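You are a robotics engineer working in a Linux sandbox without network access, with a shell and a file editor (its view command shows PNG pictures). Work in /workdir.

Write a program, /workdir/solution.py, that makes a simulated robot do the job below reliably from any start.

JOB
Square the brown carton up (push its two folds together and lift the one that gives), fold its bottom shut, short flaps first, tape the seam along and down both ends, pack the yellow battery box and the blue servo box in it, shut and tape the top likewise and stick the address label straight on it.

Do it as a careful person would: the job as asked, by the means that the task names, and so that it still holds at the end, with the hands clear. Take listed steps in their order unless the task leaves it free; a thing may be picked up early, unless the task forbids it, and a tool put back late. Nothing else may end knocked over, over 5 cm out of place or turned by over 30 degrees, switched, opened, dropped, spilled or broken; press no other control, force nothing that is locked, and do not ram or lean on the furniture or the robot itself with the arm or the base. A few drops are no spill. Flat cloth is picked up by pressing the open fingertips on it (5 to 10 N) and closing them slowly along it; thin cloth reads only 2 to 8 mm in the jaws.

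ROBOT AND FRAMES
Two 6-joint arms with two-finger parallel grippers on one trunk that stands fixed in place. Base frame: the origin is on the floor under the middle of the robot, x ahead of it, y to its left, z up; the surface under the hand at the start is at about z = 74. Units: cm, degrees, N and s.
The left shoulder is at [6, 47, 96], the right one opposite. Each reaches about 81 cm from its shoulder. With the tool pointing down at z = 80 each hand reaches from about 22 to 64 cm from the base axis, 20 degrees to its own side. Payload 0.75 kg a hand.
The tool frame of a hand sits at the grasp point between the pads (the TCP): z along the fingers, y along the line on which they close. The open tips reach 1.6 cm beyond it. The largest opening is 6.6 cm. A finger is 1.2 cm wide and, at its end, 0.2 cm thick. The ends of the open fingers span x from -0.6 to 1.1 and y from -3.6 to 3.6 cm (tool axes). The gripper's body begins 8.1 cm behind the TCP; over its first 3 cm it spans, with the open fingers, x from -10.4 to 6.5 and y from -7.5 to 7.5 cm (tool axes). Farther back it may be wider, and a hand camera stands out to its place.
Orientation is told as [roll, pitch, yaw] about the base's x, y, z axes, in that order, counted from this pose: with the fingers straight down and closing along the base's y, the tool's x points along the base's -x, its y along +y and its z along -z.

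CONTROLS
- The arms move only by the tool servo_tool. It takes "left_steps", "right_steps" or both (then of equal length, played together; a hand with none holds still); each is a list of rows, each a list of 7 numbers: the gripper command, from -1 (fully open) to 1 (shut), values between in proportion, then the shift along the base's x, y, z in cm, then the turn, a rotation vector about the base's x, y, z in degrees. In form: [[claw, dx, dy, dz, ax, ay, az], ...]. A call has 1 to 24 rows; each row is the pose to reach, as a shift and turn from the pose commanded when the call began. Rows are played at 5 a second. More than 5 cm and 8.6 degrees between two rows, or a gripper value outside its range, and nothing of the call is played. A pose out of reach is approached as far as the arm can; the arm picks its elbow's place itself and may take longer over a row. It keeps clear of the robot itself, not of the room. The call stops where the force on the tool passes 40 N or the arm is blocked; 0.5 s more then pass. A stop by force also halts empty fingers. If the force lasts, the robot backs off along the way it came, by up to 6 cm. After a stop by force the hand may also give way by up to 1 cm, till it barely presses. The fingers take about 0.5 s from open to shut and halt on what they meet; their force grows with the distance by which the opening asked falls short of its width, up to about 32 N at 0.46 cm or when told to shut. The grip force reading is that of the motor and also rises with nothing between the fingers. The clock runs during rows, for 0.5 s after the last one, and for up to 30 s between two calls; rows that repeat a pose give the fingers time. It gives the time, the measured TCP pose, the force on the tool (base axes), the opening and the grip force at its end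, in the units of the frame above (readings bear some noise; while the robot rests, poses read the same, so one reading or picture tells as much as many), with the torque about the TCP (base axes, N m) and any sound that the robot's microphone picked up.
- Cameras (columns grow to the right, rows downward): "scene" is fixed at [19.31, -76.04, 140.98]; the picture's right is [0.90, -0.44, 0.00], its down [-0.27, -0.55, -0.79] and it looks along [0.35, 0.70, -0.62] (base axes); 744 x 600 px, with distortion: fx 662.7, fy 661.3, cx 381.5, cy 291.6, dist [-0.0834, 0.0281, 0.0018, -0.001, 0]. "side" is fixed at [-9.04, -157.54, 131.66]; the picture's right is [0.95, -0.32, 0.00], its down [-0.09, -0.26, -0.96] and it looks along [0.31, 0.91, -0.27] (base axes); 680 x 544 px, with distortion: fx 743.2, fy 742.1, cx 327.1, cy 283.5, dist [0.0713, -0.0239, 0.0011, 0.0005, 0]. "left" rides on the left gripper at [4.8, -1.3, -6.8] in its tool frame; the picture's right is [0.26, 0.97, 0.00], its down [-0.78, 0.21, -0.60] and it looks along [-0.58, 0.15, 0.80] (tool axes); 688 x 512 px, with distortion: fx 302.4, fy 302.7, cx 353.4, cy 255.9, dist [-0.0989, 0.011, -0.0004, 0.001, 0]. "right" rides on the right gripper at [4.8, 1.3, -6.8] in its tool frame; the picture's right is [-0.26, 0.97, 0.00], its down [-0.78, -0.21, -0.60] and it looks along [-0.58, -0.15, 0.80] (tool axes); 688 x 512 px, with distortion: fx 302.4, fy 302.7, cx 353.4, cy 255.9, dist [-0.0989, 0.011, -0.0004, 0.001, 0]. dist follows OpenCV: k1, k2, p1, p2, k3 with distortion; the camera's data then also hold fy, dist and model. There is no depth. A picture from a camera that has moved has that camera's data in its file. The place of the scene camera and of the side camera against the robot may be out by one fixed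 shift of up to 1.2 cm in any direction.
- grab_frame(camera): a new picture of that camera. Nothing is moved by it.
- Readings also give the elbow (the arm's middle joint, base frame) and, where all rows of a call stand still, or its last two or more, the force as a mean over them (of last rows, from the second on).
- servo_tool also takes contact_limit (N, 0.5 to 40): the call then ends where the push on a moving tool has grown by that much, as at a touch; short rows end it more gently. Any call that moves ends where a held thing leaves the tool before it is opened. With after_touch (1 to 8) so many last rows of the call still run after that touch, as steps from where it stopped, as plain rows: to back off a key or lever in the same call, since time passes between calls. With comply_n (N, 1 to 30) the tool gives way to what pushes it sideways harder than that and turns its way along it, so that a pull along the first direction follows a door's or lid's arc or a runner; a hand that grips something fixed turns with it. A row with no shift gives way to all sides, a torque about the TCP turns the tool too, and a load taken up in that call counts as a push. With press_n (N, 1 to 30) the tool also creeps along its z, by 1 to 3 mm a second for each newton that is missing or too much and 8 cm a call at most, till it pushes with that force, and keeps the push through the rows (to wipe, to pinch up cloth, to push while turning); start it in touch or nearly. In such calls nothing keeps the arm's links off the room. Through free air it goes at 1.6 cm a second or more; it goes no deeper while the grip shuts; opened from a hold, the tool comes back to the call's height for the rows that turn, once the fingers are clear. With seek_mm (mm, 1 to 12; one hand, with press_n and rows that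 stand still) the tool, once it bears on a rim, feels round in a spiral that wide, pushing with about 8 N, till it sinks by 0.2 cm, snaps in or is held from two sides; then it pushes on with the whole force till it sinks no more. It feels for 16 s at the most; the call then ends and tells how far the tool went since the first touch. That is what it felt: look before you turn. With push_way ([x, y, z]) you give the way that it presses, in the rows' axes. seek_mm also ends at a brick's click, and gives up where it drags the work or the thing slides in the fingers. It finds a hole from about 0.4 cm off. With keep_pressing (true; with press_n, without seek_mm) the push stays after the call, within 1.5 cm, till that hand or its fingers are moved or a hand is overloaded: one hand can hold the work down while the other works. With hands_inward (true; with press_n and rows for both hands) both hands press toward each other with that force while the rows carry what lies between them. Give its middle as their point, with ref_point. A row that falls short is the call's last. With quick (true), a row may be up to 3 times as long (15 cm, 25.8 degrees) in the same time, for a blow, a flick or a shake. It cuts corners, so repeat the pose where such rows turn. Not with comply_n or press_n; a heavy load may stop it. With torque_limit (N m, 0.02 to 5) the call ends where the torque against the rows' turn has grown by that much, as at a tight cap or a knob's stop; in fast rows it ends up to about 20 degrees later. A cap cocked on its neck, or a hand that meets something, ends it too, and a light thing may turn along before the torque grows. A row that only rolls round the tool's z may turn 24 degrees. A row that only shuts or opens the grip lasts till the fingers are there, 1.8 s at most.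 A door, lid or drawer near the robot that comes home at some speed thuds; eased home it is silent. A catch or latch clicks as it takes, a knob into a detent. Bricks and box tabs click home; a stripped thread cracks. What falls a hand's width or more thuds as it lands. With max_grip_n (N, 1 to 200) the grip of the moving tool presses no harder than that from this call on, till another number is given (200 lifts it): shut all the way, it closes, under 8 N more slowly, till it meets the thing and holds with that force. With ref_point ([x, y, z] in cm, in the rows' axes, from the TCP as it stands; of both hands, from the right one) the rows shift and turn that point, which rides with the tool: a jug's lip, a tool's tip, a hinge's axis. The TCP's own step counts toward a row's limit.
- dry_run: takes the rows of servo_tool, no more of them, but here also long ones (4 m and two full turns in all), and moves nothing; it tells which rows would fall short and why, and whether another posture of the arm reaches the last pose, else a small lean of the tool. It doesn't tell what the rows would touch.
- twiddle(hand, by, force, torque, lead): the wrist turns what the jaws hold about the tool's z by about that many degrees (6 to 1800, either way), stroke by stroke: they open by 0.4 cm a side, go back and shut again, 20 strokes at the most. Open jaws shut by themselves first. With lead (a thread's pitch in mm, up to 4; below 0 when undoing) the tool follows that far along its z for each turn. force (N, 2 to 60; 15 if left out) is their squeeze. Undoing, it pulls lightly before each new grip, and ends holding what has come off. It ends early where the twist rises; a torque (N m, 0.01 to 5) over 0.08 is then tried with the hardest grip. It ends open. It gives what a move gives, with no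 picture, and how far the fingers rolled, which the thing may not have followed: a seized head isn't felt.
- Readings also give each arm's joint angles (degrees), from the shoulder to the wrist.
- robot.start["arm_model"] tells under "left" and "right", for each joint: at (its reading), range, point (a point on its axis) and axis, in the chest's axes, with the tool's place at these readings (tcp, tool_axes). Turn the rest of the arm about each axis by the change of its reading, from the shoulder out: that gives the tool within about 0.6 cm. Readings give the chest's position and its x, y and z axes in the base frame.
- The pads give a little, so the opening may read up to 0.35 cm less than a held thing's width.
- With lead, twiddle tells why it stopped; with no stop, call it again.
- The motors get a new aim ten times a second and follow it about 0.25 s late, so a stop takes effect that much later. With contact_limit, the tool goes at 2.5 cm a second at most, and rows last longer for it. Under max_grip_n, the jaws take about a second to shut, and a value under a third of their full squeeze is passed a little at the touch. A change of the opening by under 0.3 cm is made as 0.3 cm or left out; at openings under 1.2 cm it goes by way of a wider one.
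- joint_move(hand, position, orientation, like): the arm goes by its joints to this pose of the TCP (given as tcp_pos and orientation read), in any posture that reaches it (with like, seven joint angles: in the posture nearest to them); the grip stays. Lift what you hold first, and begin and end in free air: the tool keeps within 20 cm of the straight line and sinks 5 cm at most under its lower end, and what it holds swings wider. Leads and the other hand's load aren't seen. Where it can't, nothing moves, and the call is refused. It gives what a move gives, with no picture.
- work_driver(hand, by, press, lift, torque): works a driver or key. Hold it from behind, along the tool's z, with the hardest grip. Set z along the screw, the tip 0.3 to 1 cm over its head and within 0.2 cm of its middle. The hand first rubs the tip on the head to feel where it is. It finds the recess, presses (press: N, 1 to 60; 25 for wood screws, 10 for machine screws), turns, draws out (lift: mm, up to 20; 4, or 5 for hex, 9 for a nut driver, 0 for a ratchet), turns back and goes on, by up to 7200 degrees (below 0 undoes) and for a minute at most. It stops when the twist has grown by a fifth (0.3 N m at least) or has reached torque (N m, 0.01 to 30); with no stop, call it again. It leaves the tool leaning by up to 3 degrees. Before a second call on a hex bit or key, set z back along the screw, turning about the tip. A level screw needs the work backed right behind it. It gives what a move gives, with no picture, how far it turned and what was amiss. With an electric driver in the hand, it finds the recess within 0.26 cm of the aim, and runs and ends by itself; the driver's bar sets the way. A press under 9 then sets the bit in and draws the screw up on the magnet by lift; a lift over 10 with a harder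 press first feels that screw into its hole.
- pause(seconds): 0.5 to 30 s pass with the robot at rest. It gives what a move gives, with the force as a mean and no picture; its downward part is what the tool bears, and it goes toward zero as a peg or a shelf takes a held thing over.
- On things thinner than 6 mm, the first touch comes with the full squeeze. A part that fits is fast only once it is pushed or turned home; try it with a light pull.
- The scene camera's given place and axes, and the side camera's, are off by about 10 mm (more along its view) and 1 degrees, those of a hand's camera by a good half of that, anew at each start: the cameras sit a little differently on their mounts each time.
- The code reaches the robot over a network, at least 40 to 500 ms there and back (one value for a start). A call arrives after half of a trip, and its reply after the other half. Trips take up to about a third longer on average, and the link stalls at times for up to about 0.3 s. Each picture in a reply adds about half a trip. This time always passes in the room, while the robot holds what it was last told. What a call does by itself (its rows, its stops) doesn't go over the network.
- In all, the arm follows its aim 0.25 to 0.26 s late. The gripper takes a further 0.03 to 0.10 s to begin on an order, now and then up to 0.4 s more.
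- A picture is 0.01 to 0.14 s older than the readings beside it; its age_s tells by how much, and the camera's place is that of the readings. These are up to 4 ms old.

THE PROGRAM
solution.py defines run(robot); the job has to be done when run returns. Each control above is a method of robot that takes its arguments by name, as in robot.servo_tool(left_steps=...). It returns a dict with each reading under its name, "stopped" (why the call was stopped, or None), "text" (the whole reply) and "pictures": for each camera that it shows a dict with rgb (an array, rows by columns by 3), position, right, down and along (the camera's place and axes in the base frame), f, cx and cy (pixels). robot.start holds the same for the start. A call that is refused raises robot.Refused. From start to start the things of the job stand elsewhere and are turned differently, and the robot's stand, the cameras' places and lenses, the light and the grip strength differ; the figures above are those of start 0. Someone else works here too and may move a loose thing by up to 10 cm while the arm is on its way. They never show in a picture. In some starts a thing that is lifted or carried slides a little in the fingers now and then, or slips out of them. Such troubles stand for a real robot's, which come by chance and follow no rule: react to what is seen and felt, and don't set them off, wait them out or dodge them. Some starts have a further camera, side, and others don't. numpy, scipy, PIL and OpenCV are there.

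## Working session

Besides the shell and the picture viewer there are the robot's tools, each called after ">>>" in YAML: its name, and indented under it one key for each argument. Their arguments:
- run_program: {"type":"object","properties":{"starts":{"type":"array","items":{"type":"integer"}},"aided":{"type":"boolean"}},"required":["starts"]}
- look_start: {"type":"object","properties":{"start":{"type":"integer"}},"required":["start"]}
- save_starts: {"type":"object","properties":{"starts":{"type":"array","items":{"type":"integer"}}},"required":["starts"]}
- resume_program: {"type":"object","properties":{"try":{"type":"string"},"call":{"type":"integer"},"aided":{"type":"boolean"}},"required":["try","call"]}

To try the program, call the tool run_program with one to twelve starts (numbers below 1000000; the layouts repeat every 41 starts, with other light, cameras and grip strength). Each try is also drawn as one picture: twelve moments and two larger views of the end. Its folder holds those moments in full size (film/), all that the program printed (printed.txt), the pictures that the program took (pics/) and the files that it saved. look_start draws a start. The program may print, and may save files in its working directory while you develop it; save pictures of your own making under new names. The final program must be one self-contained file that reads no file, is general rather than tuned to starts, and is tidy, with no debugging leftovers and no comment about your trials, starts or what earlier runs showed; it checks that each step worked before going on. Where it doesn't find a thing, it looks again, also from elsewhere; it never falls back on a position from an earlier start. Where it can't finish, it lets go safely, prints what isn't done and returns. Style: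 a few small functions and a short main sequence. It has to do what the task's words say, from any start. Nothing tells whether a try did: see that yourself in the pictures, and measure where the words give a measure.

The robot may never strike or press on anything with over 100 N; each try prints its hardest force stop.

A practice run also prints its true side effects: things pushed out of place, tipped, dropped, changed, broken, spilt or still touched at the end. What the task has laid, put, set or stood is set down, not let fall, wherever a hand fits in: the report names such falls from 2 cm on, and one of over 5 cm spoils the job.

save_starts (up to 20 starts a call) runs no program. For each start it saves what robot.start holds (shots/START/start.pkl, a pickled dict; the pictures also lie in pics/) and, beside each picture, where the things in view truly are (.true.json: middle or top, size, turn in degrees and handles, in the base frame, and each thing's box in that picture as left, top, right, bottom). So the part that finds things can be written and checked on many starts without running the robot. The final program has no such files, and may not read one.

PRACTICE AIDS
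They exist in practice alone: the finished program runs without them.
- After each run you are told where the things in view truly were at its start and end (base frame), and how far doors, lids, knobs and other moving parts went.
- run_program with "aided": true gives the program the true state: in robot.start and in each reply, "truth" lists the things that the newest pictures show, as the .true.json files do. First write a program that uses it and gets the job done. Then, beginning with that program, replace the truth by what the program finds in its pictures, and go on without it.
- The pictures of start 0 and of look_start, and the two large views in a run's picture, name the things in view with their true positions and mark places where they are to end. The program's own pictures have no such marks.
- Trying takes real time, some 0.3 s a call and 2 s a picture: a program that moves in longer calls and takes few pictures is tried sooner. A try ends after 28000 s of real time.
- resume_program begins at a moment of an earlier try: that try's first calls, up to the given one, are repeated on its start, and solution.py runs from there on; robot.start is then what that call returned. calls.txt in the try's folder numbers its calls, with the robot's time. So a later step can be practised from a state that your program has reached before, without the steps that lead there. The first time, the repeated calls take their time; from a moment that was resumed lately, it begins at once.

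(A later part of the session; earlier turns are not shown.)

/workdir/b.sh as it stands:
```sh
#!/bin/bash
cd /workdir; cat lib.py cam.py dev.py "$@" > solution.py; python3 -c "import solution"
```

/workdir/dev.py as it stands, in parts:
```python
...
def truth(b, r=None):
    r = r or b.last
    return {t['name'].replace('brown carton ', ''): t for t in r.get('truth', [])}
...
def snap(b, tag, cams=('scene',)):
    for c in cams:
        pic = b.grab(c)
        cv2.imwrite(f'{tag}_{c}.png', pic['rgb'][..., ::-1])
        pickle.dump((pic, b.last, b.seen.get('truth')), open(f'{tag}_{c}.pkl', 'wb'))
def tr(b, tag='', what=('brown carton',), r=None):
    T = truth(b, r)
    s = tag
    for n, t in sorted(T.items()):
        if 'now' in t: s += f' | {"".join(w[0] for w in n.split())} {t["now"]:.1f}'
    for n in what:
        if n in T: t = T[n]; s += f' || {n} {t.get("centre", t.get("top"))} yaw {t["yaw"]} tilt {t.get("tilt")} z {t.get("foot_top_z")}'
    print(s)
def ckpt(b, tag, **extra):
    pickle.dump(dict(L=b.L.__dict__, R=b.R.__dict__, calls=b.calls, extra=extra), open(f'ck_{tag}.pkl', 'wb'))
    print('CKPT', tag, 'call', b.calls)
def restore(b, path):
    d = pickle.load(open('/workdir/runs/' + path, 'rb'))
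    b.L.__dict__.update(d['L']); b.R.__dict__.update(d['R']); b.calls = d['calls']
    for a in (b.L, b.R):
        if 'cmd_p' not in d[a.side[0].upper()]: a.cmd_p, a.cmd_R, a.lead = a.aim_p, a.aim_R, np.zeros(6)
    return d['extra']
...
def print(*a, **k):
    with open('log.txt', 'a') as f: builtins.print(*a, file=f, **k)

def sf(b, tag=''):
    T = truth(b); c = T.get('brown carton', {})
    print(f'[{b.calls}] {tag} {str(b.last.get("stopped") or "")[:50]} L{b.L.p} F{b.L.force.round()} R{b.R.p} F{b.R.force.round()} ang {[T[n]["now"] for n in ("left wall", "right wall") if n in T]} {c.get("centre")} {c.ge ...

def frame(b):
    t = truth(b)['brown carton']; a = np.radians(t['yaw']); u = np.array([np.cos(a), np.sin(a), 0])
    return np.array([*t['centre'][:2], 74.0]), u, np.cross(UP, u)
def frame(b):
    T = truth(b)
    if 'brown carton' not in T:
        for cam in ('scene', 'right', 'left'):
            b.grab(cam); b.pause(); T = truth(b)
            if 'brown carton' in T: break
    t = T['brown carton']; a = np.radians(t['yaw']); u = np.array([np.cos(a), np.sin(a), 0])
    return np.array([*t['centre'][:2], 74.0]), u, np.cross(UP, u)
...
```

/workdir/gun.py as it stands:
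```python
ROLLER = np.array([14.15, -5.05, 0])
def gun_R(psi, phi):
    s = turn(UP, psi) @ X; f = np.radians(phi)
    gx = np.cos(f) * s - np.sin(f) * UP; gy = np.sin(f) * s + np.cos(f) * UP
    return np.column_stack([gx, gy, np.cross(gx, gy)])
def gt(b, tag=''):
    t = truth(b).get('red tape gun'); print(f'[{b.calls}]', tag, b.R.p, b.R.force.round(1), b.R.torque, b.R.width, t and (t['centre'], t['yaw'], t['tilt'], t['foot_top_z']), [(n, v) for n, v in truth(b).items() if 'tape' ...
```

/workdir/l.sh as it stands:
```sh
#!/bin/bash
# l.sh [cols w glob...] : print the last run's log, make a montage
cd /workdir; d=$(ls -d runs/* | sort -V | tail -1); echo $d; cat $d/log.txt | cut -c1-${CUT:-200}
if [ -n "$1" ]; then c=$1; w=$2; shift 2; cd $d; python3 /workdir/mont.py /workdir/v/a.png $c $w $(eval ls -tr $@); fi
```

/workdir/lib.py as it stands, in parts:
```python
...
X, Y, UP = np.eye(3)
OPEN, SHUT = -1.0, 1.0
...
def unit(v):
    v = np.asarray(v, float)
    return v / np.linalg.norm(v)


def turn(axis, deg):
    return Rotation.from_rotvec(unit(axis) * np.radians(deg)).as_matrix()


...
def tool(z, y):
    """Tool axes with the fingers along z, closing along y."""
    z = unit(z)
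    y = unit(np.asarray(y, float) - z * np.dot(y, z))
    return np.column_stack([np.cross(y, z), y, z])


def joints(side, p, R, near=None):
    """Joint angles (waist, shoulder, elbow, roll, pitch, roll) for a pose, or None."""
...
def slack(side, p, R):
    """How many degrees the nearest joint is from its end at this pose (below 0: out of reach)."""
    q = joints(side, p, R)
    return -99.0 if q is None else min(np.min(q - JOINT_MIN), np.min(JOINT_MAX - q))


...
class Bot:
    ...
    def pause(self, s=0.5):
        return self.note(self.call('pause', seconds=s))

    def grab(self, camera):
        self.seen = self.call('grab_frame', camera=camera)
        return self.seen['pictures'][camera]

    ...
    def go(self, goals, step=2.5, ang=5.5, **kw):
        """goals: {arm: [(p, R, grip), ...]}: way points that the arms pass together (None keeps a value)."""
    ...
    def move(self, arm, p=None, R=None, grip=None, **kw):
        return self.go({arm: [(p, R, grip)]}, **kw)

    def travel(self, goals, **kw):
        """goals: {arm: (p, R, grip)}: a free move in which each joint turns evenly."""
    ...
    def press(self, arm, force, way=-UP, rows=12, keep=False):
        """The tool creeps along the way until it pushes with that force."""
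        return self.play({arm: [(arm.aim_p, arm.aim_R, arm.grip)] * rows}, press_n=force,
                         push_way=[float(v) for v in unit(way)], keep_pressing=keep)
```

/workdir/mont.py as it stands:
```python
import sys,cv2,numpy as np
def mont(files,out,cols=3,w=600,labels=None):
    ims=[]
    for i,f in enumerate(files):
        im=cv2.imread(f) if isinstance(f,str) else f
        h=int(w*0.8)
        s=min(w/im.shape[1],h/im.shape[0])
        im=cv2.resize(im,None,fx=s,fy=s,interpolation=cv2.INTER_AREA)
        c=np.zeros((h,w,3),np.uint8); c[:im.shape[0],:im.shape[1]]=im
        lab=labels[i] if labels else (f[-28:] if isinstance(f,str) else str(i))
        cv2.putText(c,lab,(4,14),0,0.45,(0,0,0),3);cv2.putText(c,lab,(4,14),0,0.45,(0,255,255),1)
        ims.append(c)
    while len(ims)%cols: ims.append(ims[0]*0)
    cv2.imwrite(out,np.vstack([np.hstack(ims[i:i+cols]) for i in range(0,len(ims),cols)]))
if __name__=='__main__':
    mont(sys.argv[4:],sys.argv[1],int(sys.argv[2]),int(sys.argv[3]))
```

>>> resume_program:
  try: "044_start13"
  call: 127
  aided: true

```text
start 13: the program ran to its end; ended at 342 s after 14 calls; force stops 0; side effects: parcel right is still touched; picture: runs/045_start13/film.png
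truly, at the start (base frame, cm): brown carton middle [37.1, 2.3, 74.2], turned -90.0 degrees; yellow battery box middle [39.3, 23.6, 75.7], turned -106.0 degrees; brown carton inside top [33.2, 2.3, 81.3], turned -90.0 degrees; blue servo box middle [30.3, 22.1, 75.4], turned 24.0 degrees; address label middle [51.9, 19.0, 81.5], turned -102.0 degrees; brown carton back bottom flap middle [29.0, -11.7, 75.1], turned to 0.0 degrees (shut 90.0, open 0.0); brown carton back wall middle [37.1, -11.7, 75.1], turned to 178.0 degrees (shut 90.0, open 0.0); brown carton right bottom flap middle [29.4, -14.7, 74.4], turned to -0.0 degrees (shut 90.0, open 0.0); brown carton front bottom flap middle [29.0, 2.3, 74.2], turned to 0.0 degrees (shut 90.0, open 0.0); brown carton left bottom flap middle [29.4, 5.3, 74.8], turned to 0.0 degrees (shut 90.0, open 0.0); brown carton right wall middle [37.2, -14.8, 74.4], turned to 2.0 degrees (shut 90.0, open 0.0); brown carton left wall middle [37.1, 5.3, 74.8], turned to 2.0 degrees (shut 90.0, open 0.0); brown carton back top flap middle [45.3, -11.7, 75.1], turned to 0.0 degrees (shut 90.0, open 0.0); brown carton right top flap middle [44.9, -14.7, 74.4], turned to -0.0 degrees (shut 90.0, open 0.0); brown carton front top flap middle [45.3, 2.3, 74.2], turned to 0.0 degrees (shut 90.0, open 0.0); brown carton left top flap middle [44.9, 5.3, 74.8], turned to 0.0 degrees (shut 90.0, open 0.0)
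truly, at the end (base frame, cm): brown carton middle [39.7, -17.7, 74.2], turned -93.0 degrees; yellow battery box middle [39.3, 23.6, 75.7], turned -106.0 degrees; blue servo box middle [30.3, 22.1, 75.4], turned 24.0 degrees; address label middle [51.9, 19.0, 81.5], turned -102.0 degrees; brown carton right wall middle [39.3, -25.2, 80.9], turned to 112.2 degrees (shut 90.0, open 0.0); brown carton right bottom flap middle [31.6, -24.8, 80.9], turned to 0.9 degrees (shut 90.0, open 0.0); brown carton left bottom flap middle [32.7, -4.6, 80.8], turned to 1.2 degrees (shut 90.0, open 0.0); brown carton right top flap middle [47.0, -25.6, 80.9], turned to 1.1 degrees (shut 90.0, open 0.0); brown carton left wall middle [40.4, -4.9, 80.8], turned to 112.2 degrees (shut 90.0, open 0.0); brown carton back wall middle [40.0, -12.4, 87.5], turned to 67.8 degrees (shut 90.0, open 0.0); brown carton back bottom flap middle [32.3, -12.0, 89.3], turned to -30.1 degrees (shut 90.0, open 0.0); brown carton back top flap middle [48.1, -12.9, 87.7], turned to -3.5 degrees (shut 90.0, open 0.0); brown carton front bottom flap middle [31.6, -17.3, 74.2], turned to 1.0 degrees (shut 90.0, open 0.0); brown carton left top flap middle [48.1, -5.8, 80.9], turned to 7.3 degrees (shut 90.0, open 0.0); brown carton front top flap middle [47.8, -18.2, 74.2], turned to 1.0 degrees (shut 90.0, open 0.0); label feeder middle [54.4, 18.5, 77.7], turned -102.0 degrees
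truly, parts that move: brown carton back bottom flap turns from 90 (shut) to 0 (open) degrees: 0 at the start, -30.2 to 0 on the way, -30.1 at the end; brown carton back wall turns from 90 (shut) to 0 (open) degrees: 178 at the start, 45 to 178 on the way, 67.8 at the end; brown carton right bottom flap turns from 90 (shut) to 0 (open) degrees: -0 at the start, -0 to 1.4 on the way, 0.9 at the end; brown carton front bottom flap turns from 90 (shut) to 0 (open) degrees: 0 at the start, 0 to 1.2 on the way, 1 at the end; brown carton left bottom flap turns from 90 (shut) to 0 (open) degrees: 0 at the start, 0 to 7.4 on the way, 1.2 at the end; brown carton right wall turns from 90 (shut) to 0 (open) degrees: 2 at the start, 2 to 135 on the way, 112.2 at the end; brown carton left wall turns from 90 (shut) to 0 (open) degrees: 2 at the start, 2 to 135 on the way, 112.2 at the end; brown carton back top flap turns from 90 (shut) to 0 (open) degrees: 0 at the start, -16.3 to 0 on the way, -3.5 at the end
```

```bash
cd /workdir; ./l.sh 2 600 '[a-g]*_*.png'
```

```text
runs/045_start13
left [-0.16  0.55 -0.82] [  43.8    33.96  108.61  117.4    27.65 -138.79]
right [ 0.16 -0.55 -0.82] [  16.57   41.54   92.28   63.51   66.23 -127.96]
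[132] near  L[38.69  5.53 82.53] F[-5.  5.  4.] R[ 45.67 -20.05  82.14] F[-8. -2.  2.] ang [89.2, 89.2] [43.7, -6.9, 74.2] -74.0 tilt 0
[133] grip  L[39.75  3.64 81.65] F[-6.  8.  2.] R[ 45.75 -18.28  82.03] F[-5. -4.  2.] ang [116.4, 116.4] [43.9, -8.4, 76.1] -73.0 tilt 11
[133]  
    L p=[39.75  3.64 81.65] aim-p=[-0.31 -0.41  0.62] dR=[-0.5 -0.3 -0.7] F=[-6.1  8.   2.4] T=[-0.06  0.05  0.01] w=4.29 q=[  44   35  108  117   27 -138]
    R p=[ 45.75 -18.28  82.03] aim-p=[-0.29  0.53  0.24] dR=[0.3 0.  0.5] F=[-5.2 -3.7  2.4] T=[0.01 0.04 0.2 ] w=4.26 q=[  16   42   92   64   66 -128] 
[135] turned  L[37.1   1.32 87.96] F[1. 4. 3.] R[ 37.65 -21.26  89.12] F[ 6. -4. -6.] ang [135.0, 135.0] [39.7, -15.6, 77.4] -92.0 tilt 19
[135]  
    L p=[37.1   1.32 87.96] aim-p=[-0.38 -0.14  0.39] dR=[-2.2 -0.8 -1.2] F=[1.  3.7 2.7] T=[-0.22 -0.1  -0.17] w=4.29 q=[ 44  40 112 141  65 -72]
    R p=[ 37.65 -21.26  89.12] aim-p=[-0.93  0.08 -0.77] dR=[2.3 0.7 0.9] F=[ 5.6 -4.5 -6. ] T=[ 0.15 -0.09  0.09] w=4.24 q=[ 12  31 134 112  82 -77] 
[138] down  L[37.32  1.54 86.2 ] F[-6. 15.  4.] R[ 37.78 -21.02  88.47] F[-4. -7. 17.] ang [135.0, 135.0] [40.2, -16.1, 76.9] -91.0 tilt 15
[139] free  L[37.03  5.59 86.58] F[ 5. -4. -7.] R[ 37.53 -25.29  87.81] F[ 4.  1. -3.] ang [112.5, 112.5] [39.7, -17.7, 74.2] -93.0 tilt 0
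 | bbf -30.1 | btf -3.5 | bw 67.5 | fbf 1.0 | ftf 1.0 | lbf 1.2 | ltf 7.3 | lw 112.5 | rbf 0.9 | rtf 1.1 | rw 112.5 || brown carton [39.7, -17.7, 74.2] yaw -93.0 tilt 0 z [74.0, 74.3]
CKPT b call 141
```

View /workdir/v/a.png

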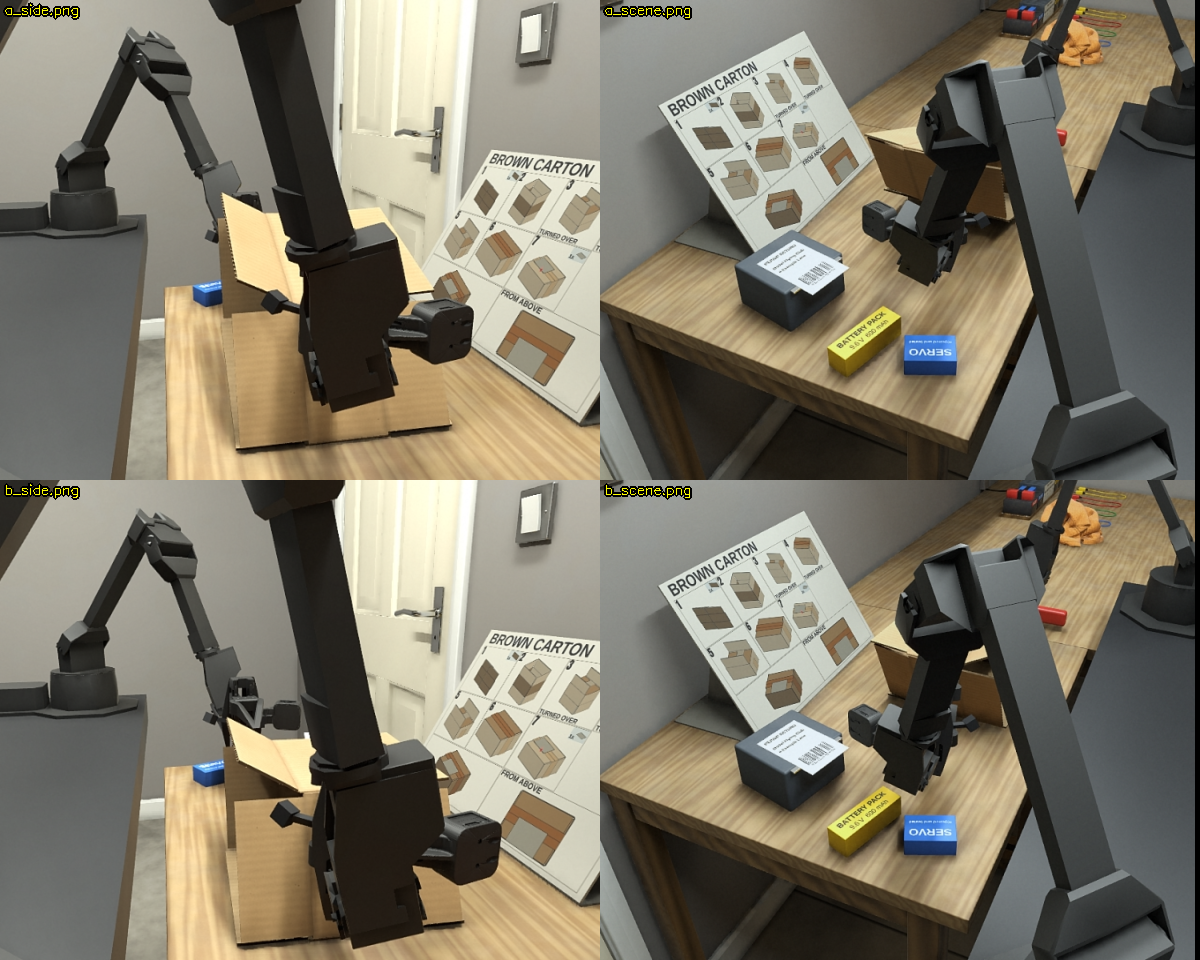

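```bash
cd /workdir
cat > e.py <<'EOF'
def run(robot):
    b = Bot(robot); L, R = b.L, b.R
    restore(b, '044_start13/ck_b.pkl'); b.grab('scene'); b.pause()
    c, u, h = frame(b); yaw0 = np.degrees(np.arctan2(u[1], u[0]))
    piv0 = c + 11.55 * h; piv1 = np.array([38 - 7.35, -12, 74.])
    def at(al, be, piv, yaw, depth=4.5, lift=0):
        u = turn(UP, yaw) @ X; h = np.cross(UP, u); A = turn(-u, al)
        H = piv + A @ (-16.1 * h + 14.5 * UP) + lift * UP
        z = turn(-u, be) @ h
        return H - depth * z, tool(z, np.cross(z, u) * SG)
    for SG in (1, -1):
        print(SG, [joints('right', *at(*a)).round() for a in ((0, 32, piv0, yaw0), (50, 105, piv1, -90), (90, 90, piv1, -90))], at(0, 32, piv0, yaw0)[1][:, 0])
    SG = max((1, -1), key=lambda s: 0)
    sl = {}
    for SG in (1, -1): sl[SG] = min(slack('right', *at(*a)) for a in ((0, 32, piv0, yaw0), (50, 105, piv1, -90), (90, 90, piv1, -90)))
    SG = max(sl, key=sl.get); print(sl)
    b.move(R, R.aim_p + 8 * UP)
    b.travel({R: (*at(0, 32, piv0, yaw0, 11, 3), OPEN)})
    b.go({R: [at(0, 32, piv0, yaw0, 10), at(0, 32, piv0, yaw0)]}, step=1.5); b.move(R, grip=SHUT); b.pause(); sf(b, 'pinch'); print(R.width)
    snap(b, 'a', ['side'])
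    for al, be, t in ((10, 50, .3), (20, 65, .6), (30, 80, .9), (40, 95, 1), (50, 105, 1), (60, 105, 1), (70, 100, 1), (80, 95, 1), (90, 90, 1)):
        b.go({R: [at(al, be, piv0 + (piv1 - piv0) * t, yaw0 + (-90 - yaw0) * t, lift=0.2)]}, step=1.2, ang=4); tr(b, f'{al} F{R.force.round()}')
        if al in (40, 70): snap(b, f'a{al}', ['side'])
    b.move(R, grip=OPEN); b.move(R, R.aim_p + 8 * UP); tr(b, 'free'); snap(b, 'b', ['side'])
    ckpt(b, 'b')
EOF
./b.sh gun.py e.py
```

```text
(no output)
```

>>> resume_program:
  try: "044_start13"
  call: 127
  aided: true

```text
start 13: the program ran to its end; ended at 352 s after 22 calls; force stops 0; side effects: none; picture: runs/046_start13/film.png
truly, at the start (base frame, cm): brown carton middle [37.1, 2.3, 74.2], turned -90.0 degrees; yellow battery box middle [39.3, 23.6, 75.7], turned -106.0 degrees; brown carton inside top [33.2, 2.3, 81.3], turned -90.0 degrees; blue servo box middle [30.3, 22.1, 75.4], turned 24.0 degrees; address label middle [51.9, 19.0, 81.5], turned -102.0 degrees; brown carton back bottom flap middle [29.0, -11.7, 75.1], turned to 0.0 degrees (shut 90.0, open 0.0); brown carton back wall middle [37.1, -11.7, 75.1], turned to 178.0 degrees (shut 90.0, open 0.0); brown carton right bottom flap middle [29.4, -14.7, 74.4], turned to -0.0 degrees (shut 90.0, open 0.0); brown carton front bottom flap middle [29.0, 2.3, 74.2], turned to 0.0 degrees (shut 90.0, open 0.0); brown carton left bottom flap middle [29.4, 5.3, 74.8], turned to 0.0 degrees (shut 90.0, open 0.0); brown carton right wall middle [37.2, -14.8, 74.4], turned to 2.0 degrees (shut 90.0, open 0.0); brown carton left wall middle [37.1, 5.3, 74.8], turned to 2.0 degrees (shut 90.0, open 0.0); brown carton back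 top flap middle [45.3, -11.7, 75.1], turned to 0.0 degrees (shut 90.0, open 0.0); brown carton right top flap middle [44.9, -14.7, 74.4], turned to -0.0 degrees (shut 90.0, open 0.0); brown carton front top flap middle [45.3, 2.3, 74.2], turned to 0.0 degrees (shut 90.0, open 0.0); brown carton left top flap middle [44.9, 5.3, 74.8], turned to 0.0 degrees (shut 90.0, open 0.0)
truly, at the end (base frame, cm): brown carton middle [31.0, -10.5, 85.6], turned -93.0 degrees; yellow battery box middle [39.3, 23.6, 75.7], turned -106.0 degrees; brown carton inside top [38.2, -11.0, 89.6], turned -93.0 degrees; blue servo box middle [30.3, 22.1, 75.4], turned 24.0 degrees; address label middle [51.9, 19.0, 81.5], turned -102.0 degrees; brown carton back bottom flap middle [46.2, -12.7, 93.6], turned to -15.9 degrees (shut 90.0, open 0.0); brown carton right bottom flap middle [37.5, -21.7, 93.4], turned to 1.2 degrees (shut 90.0, open 0.0); brown carton left bottom flap middle [38.8, -1.4, 93.4], turned to 0.3 degrees (shut 90.0, open 0.0); brown carton back wall middle [45.3, -12.6, 85.6], turned to 95.1 degrees (shut 90.0, open 0.0); brown carton front bottom flap middle [31.1, -10.5, 93.8], turned to 1.0 degrees (shut 90.0, open 0.0); brown carton left wall middle [38.8, -1.4, 85.6], turned to 84.9 degrees (shut 90.0, open 0.0); label feeder middle [54.4, 18.5, 77.7], turned -102.0 degrees; brown carton right wall middle [37.5, -21.7, 85.6], turned to 84.9 degrees (shut 90.0, open 0.0); brown carton left top flap middle [38.7, -1.9, 77.9], turned to 8.2 degrees (shut 90.0, open 0.0); brown carton back top flap middle [45.5, -12.6, 77.5], turned to -3.7 degrees (shut 90.0, open 0.0); brown carton right top flap middle [37.5, -21.7, 77.9], turned to 1.1 degrees (shut 90.0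, open 0.0)
truly, parts that move: brown carton back bottom flap turns from 90 (shut) to 0 (open) degrees: 0 at the start, -42.9 to 0 on the way, -15.9 at the end; brown carton back wall turns from 90 (shut) to 0 (open) degrees: 178 at the start, 90.8 to 178 on the way, 95.1 at the end; brown carton right bottom flap turns from 90 (shut) to 0 (open) degrees: -0 at the start, -0 to 1.2 on the way, 1.2 at the end; brown carton front bottom flap turns from 90 (shut) to 0 (open) degrees: 0 at the start, 0 to 1 on the way, 1 at the end; brown carton left bottom flap turns from 90 (shut) to 0 (open) degrees: 0 at the start, 0 to 0.3 on the way, 0.3 at the end; brown carton right wall turns from 90 (shut) to 0 (open) degrees: 2 at the start, 2 to 89.2 on the way, 84.9 at the end; brown carton left wall turns from 90 (shut) to 0 (open) degrees: 2 at the start, 2 to 89.2 on the way, 84.9 at the end; brown carton back top flap turns from 90 (shut) to 0 (open) degrees: 0 at the start, -3.8 to 0 on the way, -3.7 at the end
```

```bash
cd /workdir; CUT=260 ./l.sh 4 450 '[a-g]*_*.png'
```

```text
runs/046_start13
1 [array([ 68.,  17., 118., -90.,  42.,  34.]), array([ 48.,  23.,  70.,  11.,  96., -42.]), array([ 42.,  36.,  57.,   0.,  86., -48.])] [ 0.28 -0.96  0.  ]
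-1 [array([  68.,   17.,  118.,  -90.,   42., -146.]), array([ 48.,  23.,  70.,  11.,  96., 138.]), array([ 42.,  36.,  57.,   0.,  86., 132.])] [-0.28  0.96 -0.  ]
{1: np.float64(29.533192507949593), -1: np.float64(29.126066233477758)}
[134] pinch  L[39.68 16.6  91.37] F[ 1. -1. -1.] R[35.73 -9.21 90.71] F[-3. -4.  1.] ang [89.0, 89.0] [43.7, -6.6, 74.5] -75.0 tilt 2
0.23
10 F[ 1. -0. -5.] | bbf -35.3 | btf -3.7 | bw 92.9 | fbf 1.0 | lbf 0.3 | ltf 8.3 | lw 87.1 | rbf 1.2 | rtf 1.2 | rw 87.1 || brown carton [36.0, -8.0, 76.7] yaw -80.0 tilt 13 z [75.5, 77.9]
20 F[-0. -1. -5.] | bbf -39.4 | btf -3.7 | bw 93.7 | fbf 1.0 | lbf 0.3 | ltf 8.3 | lw 86.3 | rbf 1.2 | rtf 1.2 | rw 86.3 || brown carton [29.2, -9.4, 78.8] yaw -87.0 tilt 24 z [76.7, 80.8]
30 F[ 0.  0. -6.] | bbf -42.9 | btf -3.7 | bw 96.1 | fbf 1.0 | lbf 0.3 | ltf 8.3 | lw 83.9 | rbf 1.2 | rtf 1.2 | rw 83.9 || brown carton [22.7, -10.4, 80.9] yaw -92.0 tilt 35 z [78.0, 83.8]
40 F[-6. -8. -4.] | bbf -37.7 | btf -3.7 | bw 97.9 | fbf 1.0 | lbf 0.3 | ltf 8.2 | lw 82.1 | rbf 1.2 | rtf 1.2 | rw 82.1 || brown carton [19.1, -10.4, 84.1] yaw -93.0 tilt 56 z [79.9, 88.4]
50 F[-8. -8. -5.] | bbf -37.7 | btf -3.7 | bw 97.9 | fbf 1.0 | lbf 0.3 | ltf 8.2 | lw 82.1 | rbf 1.2 | rtf 1.2 | rw 82.1 || brown carton [20.9, -10.3, 86.1] yaw -93.0 tilt 66 z [81.4, 90.8]
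60 F[-9. -9. -4.] | bbf -37.7 | btf -3.7 | bw 97.9 | fbf 1.0 | lbf 0.3 | ltf 8.2 | lw 82.1 | rbf 1.2 | rtf 1.2 | rw 82.1 || brown carton [24.4, -10.2, 85.7] yaw -93.0 tilt 67 z [81.0, 90.4]
70 F[-8. -8. -3.] | bbf -30.2 | btf -3.7 | bw 97.5 | fbf 1.0 | lbf 0.3 | ltf 8.2 | lw 82.5 | rbf 1.2 | rtf 1.2 | rw 82.5 || brown carton [27.3, -10.1, 85.3] yaw -93.0 tilt 70 z [80.6, 89.9]
80 F[-8. -9. -0.] | bbf -15.8 | btf -3.7 | bw 96.0 | fbf 1.0 | lbf 0.3 | ltf 8.2 | lw 84.0 | rbf 1.2 | rtf 1.2 | rw 84.0 || brown carton [29.2, -10.3, 85.7] yaw -93.0 tilt 80 z [80.9, 90.5]
90 F[2. 1. 7.] | bbf -1.2 | btf -3.7 | bw 94.9 | fbf 1.0 | lbf 0.3 | ltf 8.2 | lw 85.1 | rbf 1.2 | rtf 1.1 | rw 85.1 || brown carton [31.0, -10.4, 85.8] yaw -94.0 tilt 90 z [81.1, 90.6]
free | bbf -15.9 | btf -3.7 | bw 95.1 | fbf 1.0 | lbf 0.3 | ltf 8.2 | lw 84.9 | rbf 1.2 | rtf 1.1 | rw 84.9 || brown carton [31.0, -10.5, 85.6] yaw -93.0 tilt 90 z [81.1, 90.2]
CKPT b call 149
```

```bash
cd /workdir
cat >> gun.py <<'EOF'
def body(b):
    """centre (at table), u, w (front wall -> back wall, horizontal) of a standing carton"""
    T = truth(b)
    if not all(n in T for n in ('left wall', 'right wall')):
        for cam in ('scene', 'side', 'right', 'left'):
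            b.grab(cam)
        b.pause(); T = truth(b)
    l, r = np.array(T['left wall']['centre']), np.array(T['right wall']['centre'])
    u = unit((r - l) * [1, 1, 0]); c = (l + r) / 2
    return c, u, np.cross(UP, u)
EOF
cat > e.py <<'EOF'
def run(robot):
    b = Bot(robot); L, R = b.L, b.R
    restore(b, '046_start13/ck_b.pkl'); b.grab('scene'); b.pause()
    c, u, w = body(b); print(c, u)
    def at(a, th, rad=4.2, out=0.0, up=0):
        s = 1 if a is R else -1; t = np.radians(th); lean = np.radians(35 - 20 * th / 135)
        d = -s * u * np.sin(t) + UP * np.cos(t); n = s * u * np.cos(t) + UP * np.sin(t)
        tip = c + s * 10.17 * u + 4.2 * UP + rad * d + (0.3 + out) * n + up * UP
        z = -s * u * np.sin(lean) - UP * np.cos(lean)
        return tip - 1.6 * z, tool(z, -u), SHUT
    for a in (L, R): print([joints(a.side, *at(a, t)[:2]).round() for t in (0, 135)])
    b.move(R, R.aim_p + 3 * UP + 14 * u)
    b.travel({a: at(a, 0, out=4, up=5) for a in (L, R)})
    b.go({a: [at(a, 0, out=2)] for a in (L, R)}, free=True); snap(b, 'a', ['side'])
    for th in (30, 60, 90, 110, 125, 140):
        b.go({a: [at(a, th - 15), at(a, th)] for a in (L, R)}, step=0.5); tr(b, f'{th} F{L.force.round()}{R.force.round()}', [])
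    snap(b, 'b', ['side', 'right'])
    b.go({a: [at(a, 110), at(a, 80), at(a, 80, up=8)] for a in (L, R)}, step=0.8); tr(b, 'free')
    snap(b, 'c', ['right', 'side'])
    ckpt(b, 'b')
EOF
./b.sh gun.py e.py
```

```text
(no output)
```

>>> resume_program:
  try: "046_start13"
  call: 149
  aided: true

```text
start 13: the program ran to its end; ended at 382 s after 17 calls; force stops 0; side effects: none; picture: runs/047_start13/film.png
truly, at the start (base frame, cm): brown carton middle [37.1, 2.3, 74.2], turned -90.0 degrees; yellow battery box middle [39.3, 23.6, 75.7], turned -106.0 degrees; brown carton inside top [33.2, 2.3, 81.3], turned -90.0 degrees; blue servo box middle [30.3, 22.1, 75.4], turned 24.0 degrees; address label middle [51.9, 19.0, 81.5], turned -102.0 degrees; brown carton back bottom flap middle [29.0, -11.7, 75.1], turned to 0.0 degrees (shut 90.0, open 0.0); brown carton back wall middle [37.1, -11.7, 75.1], turned to 178.0 degrees (shut 90.0, open 0.0); brown carton right bottom flap middle [29.4, -14.7, 74.4], turned to -0.0 degrees (shut 90.0, open 0.0); brown carton front bottom flap middle [29.0, 2.3, 74.2], turned to 0.0 degrees (shut 90.0, open 0.0); brown carton left bottom flap middle [29.4, 5.3, 74.8], turned to 0.0 degrees (shut 90.0, open 0.0); brown carton right wall middle [37.2, -14.8, 74.4], turned to 2.0 degrees (shut 90.0, open 0.0); brown carton left wall middle [37.1, 5.3, 74.8], turned to 2.0 degrees (shut 90.0, open 0.0); brown carton back top flap middle [45.3, -11.7, 75.1], turned to 0.0 degrees (shut 90.0, open 0.0); brown carton right top flap middle [44.9, -14.7, 74.4], turned to -0.0 degrees (shut 90.0, open 0.0); brown carton front top flap middle [45.3, 2.3, 74.2], turned to 0.0 degrees (shut 90.0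, open 0.0); brown carton left top flap middle [44.9, 5.3, 74.8], turned to 0.0 degrees (shut 90.0, open 0.0)
truly, at the end (base frame, cm): brown carton middle [31.2, -11.4, 85.6], turned -95.0 degrees; yellow battery box middle [39.3, 23.6, 75.7], turned -106.0 degrees; brown carton inside top [38.4, -12.1, 89.6], turned -95.0 degrees; blue servo box middle [30.3, 22.1, 75.4], turned 24.0 degrees; address label middle [51.9, 19.0, 81.5], turned -102.0 degrees; brown carton left bottom flap middle [39.0, -5.4, 90.4], turned to 80.7 degrees (shut 90.0, open 0.0); brown carton right bottom flap middle [37.8, -18.8, 90.8], turned to 73.5 degrees (shut 90.0, open 0.0); brown carton front bottom flap middle [31.1, -11.4, 93.8], turned to -1.4 degrees (shut 90.0, open 0.0); brown carton back bottom flap middle [46.5, -12.7, 93.6], turned to -15.9 degrees (shut 90.0, open 0.0); brown carton left wall middle [39.3, -1.9, 85.6], turned to 90.3 degrees (shut 90.0, open 0.0); brown carton right wall middle [37.5, -22.2, 85.6], turned to 90.3 degrees (shut 90.0, open 0.0); brown carton back wall middle [45.5, -12.6, 85.6], turned to 89.7 degrees (shut 90.0, open 0.0); brown carton left top flap middle [39.3, -2.4, 77.9], turned to 8.2 degrees (shut 90.0, open 0.0); brown carton right top flap middle [37.5, -22.1, 77.9], turned to 1.1 degrees (shut 90.0, open 0.0); brown carton front top flap middle [31.3, -11.4, 77.5], turned to 1.6 degrees (shut 90.0, open 0.0); brown carton back top flap middle [45.7, -12.6, 77.5], turned to -2.0 degrees (shut 90.0, open 0.0)
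truly, parts that move: brown carton back bottom flap turns from 90 (shut) to 0 (open) degrees: 0 at the start, -42.9 to 0 on the way, -15.9 at the end; brown carton back wall turns from 90 (shut) to 0 (open) degrees: 178 at the start, 87.6 to 178 on the way, 89.7 at the end; brown carton right bottom flap turns from 90 (shut) to 0 (open) degrees: -0 at the start, -0 to 133.9 on the way, 73.5 at the end; brown carton front bottom flap turns from 90 (shut) to 0 (open) degrees: 0 at the start, -3.6 to 1 on the way, -1.4 at the end; brown carton left bottom flap turns from 90 (shut) to 0 (open) degrees: 0 at the start, 0 to 145.1 on the way, 80.7 at the end; brown carton right wall turns from 90 (shut) to 0 (open) degrees: 2 at the start, 2 to 92.4 on the way, 90.3 at the end; brown carton left wall turns from 90 (shut) to 0 (open) degrees: 2 at the start, 2 to 92.4 on the way, 90.3 at the end; brown carton back top flap turns from 90 (shut) to 0 (open) degrees: 0 at the start, -3.8 to 0 on the way, -2 at the end
```

```bash
cd /workdir; CUT=260 ./l.sh 3 500 '[a-g]*_*.png'
```

```text
runs/047_start13
[ 38.15 -11.55  85.6 ] [-0.06 -1.    0.  ]
[array([47., 30., 75., 31., 54., 29.]), array([54., 50., 46., 10., 73., 49.])]
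[array([ 22.,   1., 117.,  40.,  53.,   3.]), array([ 36.,  14., 107.,  15.,  50.,  31.])]
30 F[-9. 16.  1.][ -6. -10.   0.] | bbf -15.9 | btf -0.6 | bw 89.8 | fbf 1.0 | ftf 0.6 | lbf 19.1 | ltf 8.2 | lw 90.2 | rbf 34.1 | rtf 1.1 | rw 90.2
60 F[-8. 17.  2.][-6. -8.  1.] | bbf -15.9 | btf -0.5 | bw 89.5 | fbf 1.0 | ftf 0.6 | lbf 57.7 | ltf 8.2 | lw 90.6 | rbf 64.3 | rtf 1.1 | rw 90.5
90 F[-8. 15.  4.][-5. -7.  5.] | bbf -15.9 | btf -0.6 | bw 88.0 | fbf 1.0 | ftf 0.9 | lbf 91.0 | ltf 8.2 | lw 92.0 | rbf 90.7 | rtf 1.1 | rw 92.0
110 F[-5. 11.  3.][-7. -6.  3.] | bbf -15.9 | btf -0.9 | bw 88.0 | fbf 1.0 | ftf 1.3 | lbf 113.2 | ltf 8.2 | lw 92.0 | rbf 106.2 | rtf 1.1 | rw 92.0
125 F[-7. 11.  5.][-5. -3.  4.] | bbf -15.9 | btf -1.3 | bw 88.0 | fbf -2.4 | ftf 1.7 | lbf 124.7 | ltf 8.2 | lw 92.0 | rbf 117.4 | rtf 1.1 | rw 92.0
140 F[ 1. -1.  7.][2. 3. 6.] | bbf -15.9 | btf -2.1 | bw 87.8 | fbf -3.6 | ftf 3.1 | lbf 145.1 | ltf 8.3 | lw 92.2 | rbf 133.2 | rtf 1.1 | rw 92.2
free | bbf -15.9 | btf -2.0 | bw 89.7 | fbf -1.4 | ftf 1.6 | lbf 80.7 | ltf 8.2 | lw 90.3 | rbf 73.5 | rtf 1.1 | rw 90.3 || brown carton [31.2, -11.4, 85.6] yaw -95.0 tilt 90 z [81.1, 90.2]
CKPT b call 166
```

View /workdir/v/a.png

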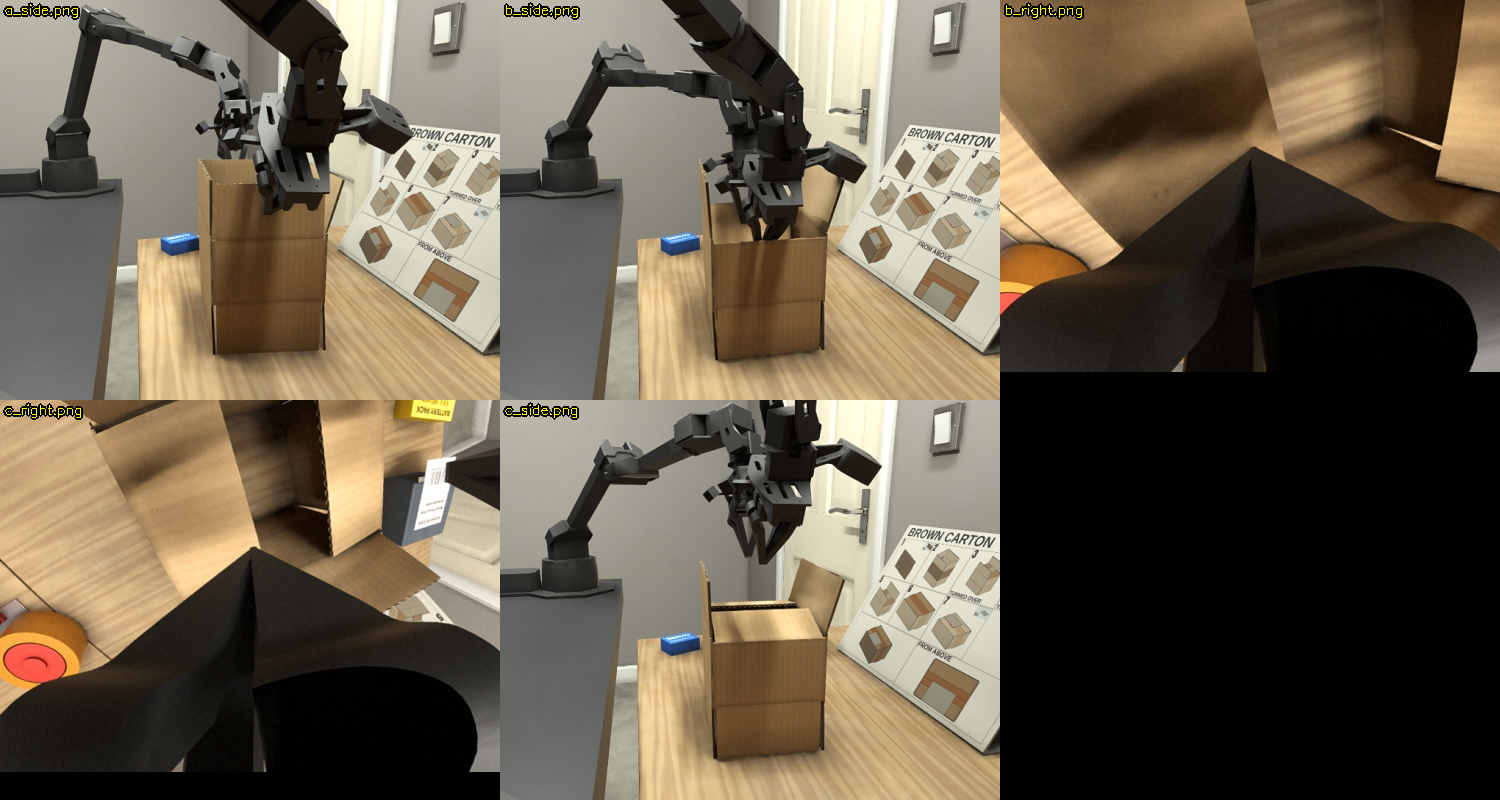

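```bash
cd /workdir
cat > e.py <<'EOF'
def run(robot):
    b = Bot(robot); L, R = b.L, b.R
    restore(b, '047_start13/ck_b.pkl'); b.grab('scene'); b.pause()
    c, u, w = body(b); yaw0 = np.degrees(np.arctan2(w[1], w[0]))
    def pinch(c, yaw, up=0):
        w = turn(UP, yaw) @ X
        return c + 7.5 * w + (4.55 + 5.5 + up) * UP, tool(-UP, w)
    b.move(L, L.aim_p + 16 * Y - 4 * X)
    print([joints('right', *pinch(c, y)).round() for y in (yaw0, -90)])
    b.travel({R: (*pinch(c, yaw0, 6), OPEN)})
    b.go({R: [pinch(c, yaw0)]}); b.move(R, grip=SHUT); b.pause(); print(R.width)
    c1 = np.array([37, -9, c[2]])
    b.go({R: [pinch(c + (c1 - c) * t, yaw0 + (-90 - yaw0) * t, 0.2) for t in np.linspace(0.1, 1, 10)]}, step=1.2, ang=4)
    b.move(R, grip=-0.3); b.move(R, R.aim_p + 6 * UP); tr(b, 'turned')
    c, u, w = body(b); print(c, u); u = -u; w = np.cross(UP, u)      # u far, w left
    def at(a, th, rad=4.5, out=0.0, up=0):
        s = 1 if a is L else -1; t = np.radians(th); lean = np.radians(50 - 15 * th / 90)
        d = -s * w * np.sin(t) + UP * np.cos(t); n = s * w * np.cos(t) + UP * np.sin(t)
        tip = c + s * 7.17 * w + 4.55 * UP + rad * d + (0.3 + out) * n + up * UP
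        z = -s * w * np.sin(lean) - UP * np.cos(lean)
        return tip - 1.6 * z, tool(z, -s * u), -0.5
    for a in (L, R): print([joints(a.side, *at(a, t)[:2]).round() for t in (0, 90)])
    b.move(R, R.aim_p - 10 * w)
    b.travel({a: at(a, 0, out=5, up=5) for a in (L, R)})
    b.go({a: [at(a, 0, out=3)] for a in (L, R)}, free=True)
    for th in (30, 60, 90, 100):
        b.go({a: [at(a, th - 15), at(a, th)] for a in (L, R)}, step=0.5); tr(b, f'{th} F{L.force.round()}{R.force.round()}', [])
    snap(b, 'a', ['side'])
    b.go({a: [at(a, 75), at(a, 45), at(a, 45, out=4)] for a in (L, R)}, step=0.8); tr(b, 'free')
    snap(b, 'b', ['side'])
    ckpt(b, 'a')
    c, u, w = body(b); u = -u; w = np.cross(UP, u)
    b.move(L, L.aim_p + 8 * w + 3 * UP)
    Rr = tool(-UP + 0.3 * u, w); top = c + 4.9 * UP
    b.travel({R: (top + 4 * u + 9 * UP, Rr, OPEN)})
    b.move(R, top + 4 * u - 1.6 * Rr[:, 2] - 0.3 * UP, step=0.7); tr(b, f'R press {R.force}', [])
    d = turn(UP, -50) @ u; Rl = tool(d * np.sin(np.radians(48)) - UP * np.cos(np.radians(48)), np.cross(UP, d))
    p = top - 6.5 * u - 1.6 * Rl[:, 2]; print(joints('left', p, Rl))
    b.travel({L: (p + 4 * UP, Rl, OPEN)}); b.move(L, p + 0.5 * UP, step=0.7); b.press(L, 8, keep=True); tr(b, f'L press {L.force}', [])
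    b.move(R, R.aim_p + 8 * UP); tr(b, 'R off'); snap(b, 'c', ['side', 'right'])
    ckpt(b, 'b')
EOF
./b.sh gun.py e.py
```

```text
(no output)
```

>>> resume_program:
  try: "047_start13"
  call: 166
  aided: true

```text
start 13: the program crashed; ended at 439 s after 24 calls; force stops 4, the hardest at 40 N; side effects: parcel front bottom is still touched; parcel back bottom is still touched; picture: runs/048_start13/film.png
truly, at the start (base frame, cm): brown carton middle [37.1, 2.3, 74.2], turned -90.0 degrees; yellow battery box middle [39.3, 23.6, 75.7], turned -106.0 degrees; brown carton inside top [33.2, 2.3, 81.3], turned -90.0 degrees; blue servo box middle [30.3, 22.1, 75.4], turned 24.0 degrees; address label middle [51.9, 19.0, 81.5], turned -102.0 degrees; brown carton back bottom flap middle [29.0, -11.7, 75.1], turned to 0.0 degrees (shut 90.0, open 0.0); brown carton back wall middle [37.1, -11.7, 75.1], turned to 178.0 degrees (shut 90.0, open 0.0); brown carton right bottom flap middle [29.4, -14.7, 74.4], turned to -0.0 degrees (shut 90.0, open 0.0); brown carton front bottom flap middle [29.0, 2.3, 74.2], turned to 0.0 degrees (shut 90.0, open 0.0); brown carton left bottom flap middle [29.4, 5.3, 74.8], turned to 0.0 degrees (shut 90.0, open 0.0); brown carton right wall middle [37.2, -14.8, 74.4], turned to 2.0 degrees (shut 90.0, open 0.0); brown carton left wall middle [37.1, 5.3, 74.8], turned to 2.0 degrees (shut 90.0, open 0.0); brown carton back top flap middle [45.3, -11.7, 75.1], turned to 0.0 degrees (shut 90.0, open 0.0); brown carton right top flap middle [44.9, -14.7, 74.4], turned to -0.0 degrees (shut 90.0, open 0.0); brown carton front top flap middle [45.3, 2.3, 74.2], turned to 0.0 degrees (shut 90.0, open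 0.0); brown carton left top flap middle [44.9, 5.3, 74.8], turned to 0.0 degrees (shut 90.0, open 0.0)
truly, at the end (base frame, cm): brown carton middle [29.2, -3.7, 85.6], turned -123.0 degrees; yellow battery box middle [39.3, 23.6, 75.7], turned -106.0 degrees; blue servo box middle [30.3, 22.1, 75.4], turned 24.0 degrees; address label middle [51.9, 19.0, 81.5], turned -102.0 degrees; brown carton front bottom flap middle [29.6, -3.9, 93.7], turned to 7.4 degrees (shut 90.0, open 0.0); brown carton back bottom flap middle [40.5, -10.9, 93.7], turned to 14.9 degrees (shut 90.0, open 0.0); brown carton back wall middle [41.3, -11.4, 85.6], turned to 89.2 degrees (shut 90.0, open 0.0); brown carton right bottom flap middle [31.5, -13.1, 90.8], turned to 74.6 degrees (shut 90.0, open 0.0); brown carton left bottom flap middle [38.9, -2.0, 90.4], turned to 81.2 degrees (shut 90.0, open 0.0); brown carton right wall middle [29.7, -16.0, 85.6], turned to 90.8 degrees (shut 90.0, open 0.0); brown carton left wall middle [40.8, 1.0, 85.6], turned to 90.8 degrees (shut 90.0, open 0.0); brown carton front top flap middle [29.3, -3.8, 77.5], turned to 3.1 degrees (shut 90.0, open 0.0); brown carton back top flap middle [41.4, -11.4, 77.5], turned to -2.0 degrees (shut 90.0, open 0.0); brown carton right top flap middle [29.7, -16.0, 77.9], turned to 1.1 degrees (shut 90.0, open 0.0); brown carton left top flap middle [40.6, 0.6, 77.9], turned to 8.3 degrees (shut 90.0, open 0.0); carton leaflet middle [73.6, -6.4, 87.3], turned -89.0 degrees
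truly, parts that move: brown carton back bottom flap turns from 90 (shut) to 0 (open) degrees: 0 at the start, -15.9 to 14.9 on the way, 14.9 at the end; brown carton back wall turns from 90 (shut) to 0 (open) degrees: 178 at the start, 87.6 to 178 on the way, 89.2 at the end; brown carton right bottom flap turns from 90 (shut) to 0 (open) degrees: -0 at the start, -0 to 133.9 on the way, 74.6 at the end; brown carton front bottom flap turns from 90 (shut) to 0 (open) degrees: 0 at the start, -3.6 to 8.3 on the way, 7.4 at the end; brown carton left bottom flap turns from 90 (shut) to 0 (open) degrees: 0 at the start, 0 to 145.1 on the way, 81.2 at the end; brown carton right wall turns from 90 (shut) to 0 (open) degrees: 2 at the start, 2 to 92.4 on the way, 90.8 at the end; brown carton left wall turns from 90 (shut) to 0 (open) degrees: 2 at the start, 2 to 92.4 on the way, 90.8 at the end; brown carton back top flap turns from 90 (shut) to 0 (open) degrees: 0 at the start, -3.7 to 2.6 on the way, -2 at the end
Traceback (most recent call last):
  File "solution.py", line 370, in run
    b.travel({L: (p + 4 * UP, Rl, OPEN)}); b.move(L, p + 0.5 * UP, step=0.7); b.press(L, 8, keep=True); tr(b, f'L press {L.force}', [])
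    ~~~~~~~~^^^^^^^^^^^^^^^^^^^^^^^^^^^^^
  File "solution.py", line 197, in travel
    paths = {a: [(*forward(a.side, q0 + (q1 - q0) * k / n), g) for k in range(n + 1)]
                                         ~~~^~~~
TypeError: unsupported operand type(s) for -: 'NoneType' and 'float'
```

```bash
cd /workdir; CUT=260 ./l.sh 4 450 '[a-g]*_*.png'
```

```text
runs/048_start13
[array([ 41.,  36.,  55.,   0.,  88., 136.]), array([  40.,   15.,   90.,    0.,   75., -140.])]
0.23
REACH right 14 30 [ 42.76 -16.06  95.85] [ 0.  0. -1.] [ 40.09  25.78  73.     0.    81.22 177.62]
STOP 174 out of reach ['right hand out of reach, approached as far as the arm can: row 15 (row 15: joint 6 at its end (1 is at the shoulder); short by 0.4 cm and 3.0 degrees)']
REACH right 0 1 [ 42.98 -16.12  95.74] [ 0.   -0.02 -1.  ] [ 40.22  26.54  71.98  -0.87  82.11 175.04]
turned | bbf -13.0 | btf -1.1 | bw 91.4 | fbf -1.3 | ftf 0.5 | lbf 80.5 | ltf 8.2 | lw 88.6 | rbf 73.3 | rtf 1.1 | rw 88.6 || brown carton [34.0, -6.1, 85.6] yaw -136.0 tilt 90 z [81.1, 90.2]
[ 38.85 -11.45  85.6 ] [-0.72 -0.69  0.  ]
[array([  68.,   23.,   93.,  -46.,   24., -122.]), array([  65.,   39.,   65.,  -15.,   43., -153.])]
[array([20., 39., 64., 45., 99., 64.]), array([30., 33., 76., 34., 82., 68.])]
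30 F[-19.  28.   3.][ 23. -12.   5.] | bbf 13.8 | btf 2.6 | bw 89.3 | fbf 8.3 | ftf -1.1 | lbf 80.5 | ltf 8.2 | lw 90.7 | rbf 74.0 | rtf 1.1 | rw 90.7
STOP 182 stopped in row 5 (left hand): the force on the tool passed its limit at 40 N (the readings are from after the stop); the commanded pose is now the mea []
60 F[ 1. -4.  1.][-4. -4. -1.] | bbf 13.7 | btf -0.4 | bw 89.3 | fbf 6.4 | ftf -1.8 | lbf 80.7 | ltf 8.2 | lw 90.7 | rbf 74.4 | rtf 1.1 | rw 90.7
STOP 183 stopped in row 10 (left hand): the force on the tool passed its limit at 40 N (the readings are from after the stop); the commanded pose is now the me []
90 F[ 0. -3.  1.][ 0. -2. -1.] | bbf 14.0 | btf -0.2 | bw 89.3 | fbf 4.3 | ftf -1.5 | lbf 80.9 | ltf 8.2 | lw 90.7 | rbf 74.7 | rtf 1.1 | rw 90.7
STOP 184 stopped in row 11 (left hand): the force on the tool passed its limit at 40 N (the readings are from after the stop); the commanded pose is now the me []
100 F[-0. -1.  1.][ 2. -1.  0.] | bbf 11.3 | btf 0.5 | bw 89.3 | fbf 2.0 | ftf -1.5 | lbf 80.8 | ltf 8.2 | lw 90.7 | rbf 73.8 | rtf 1.1 | rw 90.7
STOP 186 stopped in row 9 (left hand): the force on the tool passed its limit at 40 N (the readings are from after the stop); the commanded pose is now the mea []
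free | bbf 10.2 | btf 1.3 | bw 89.2 | fbf 1.7 | ftf -2.3 | lbf 80.6 | ltf 8.2 | lw 90.8 | rbf 73.5 | rtf 1.1 | rw 90.8 || brown carton [36.3, -8.6, 85.6] yaw -140.0 tilt 90 z [81.1, 90.2]
CKPT a call 187
R press [14.8 -4.6 32.5] | bbf 14.8 | btf -2.0 | bw 89.2 | fbf 7.4 | ftf 3.1 | lbf 81.2 | ltf 8.3 | lw 90.8 | rbf 74.5 | rtf 1.1 | rw 90.8
None
```

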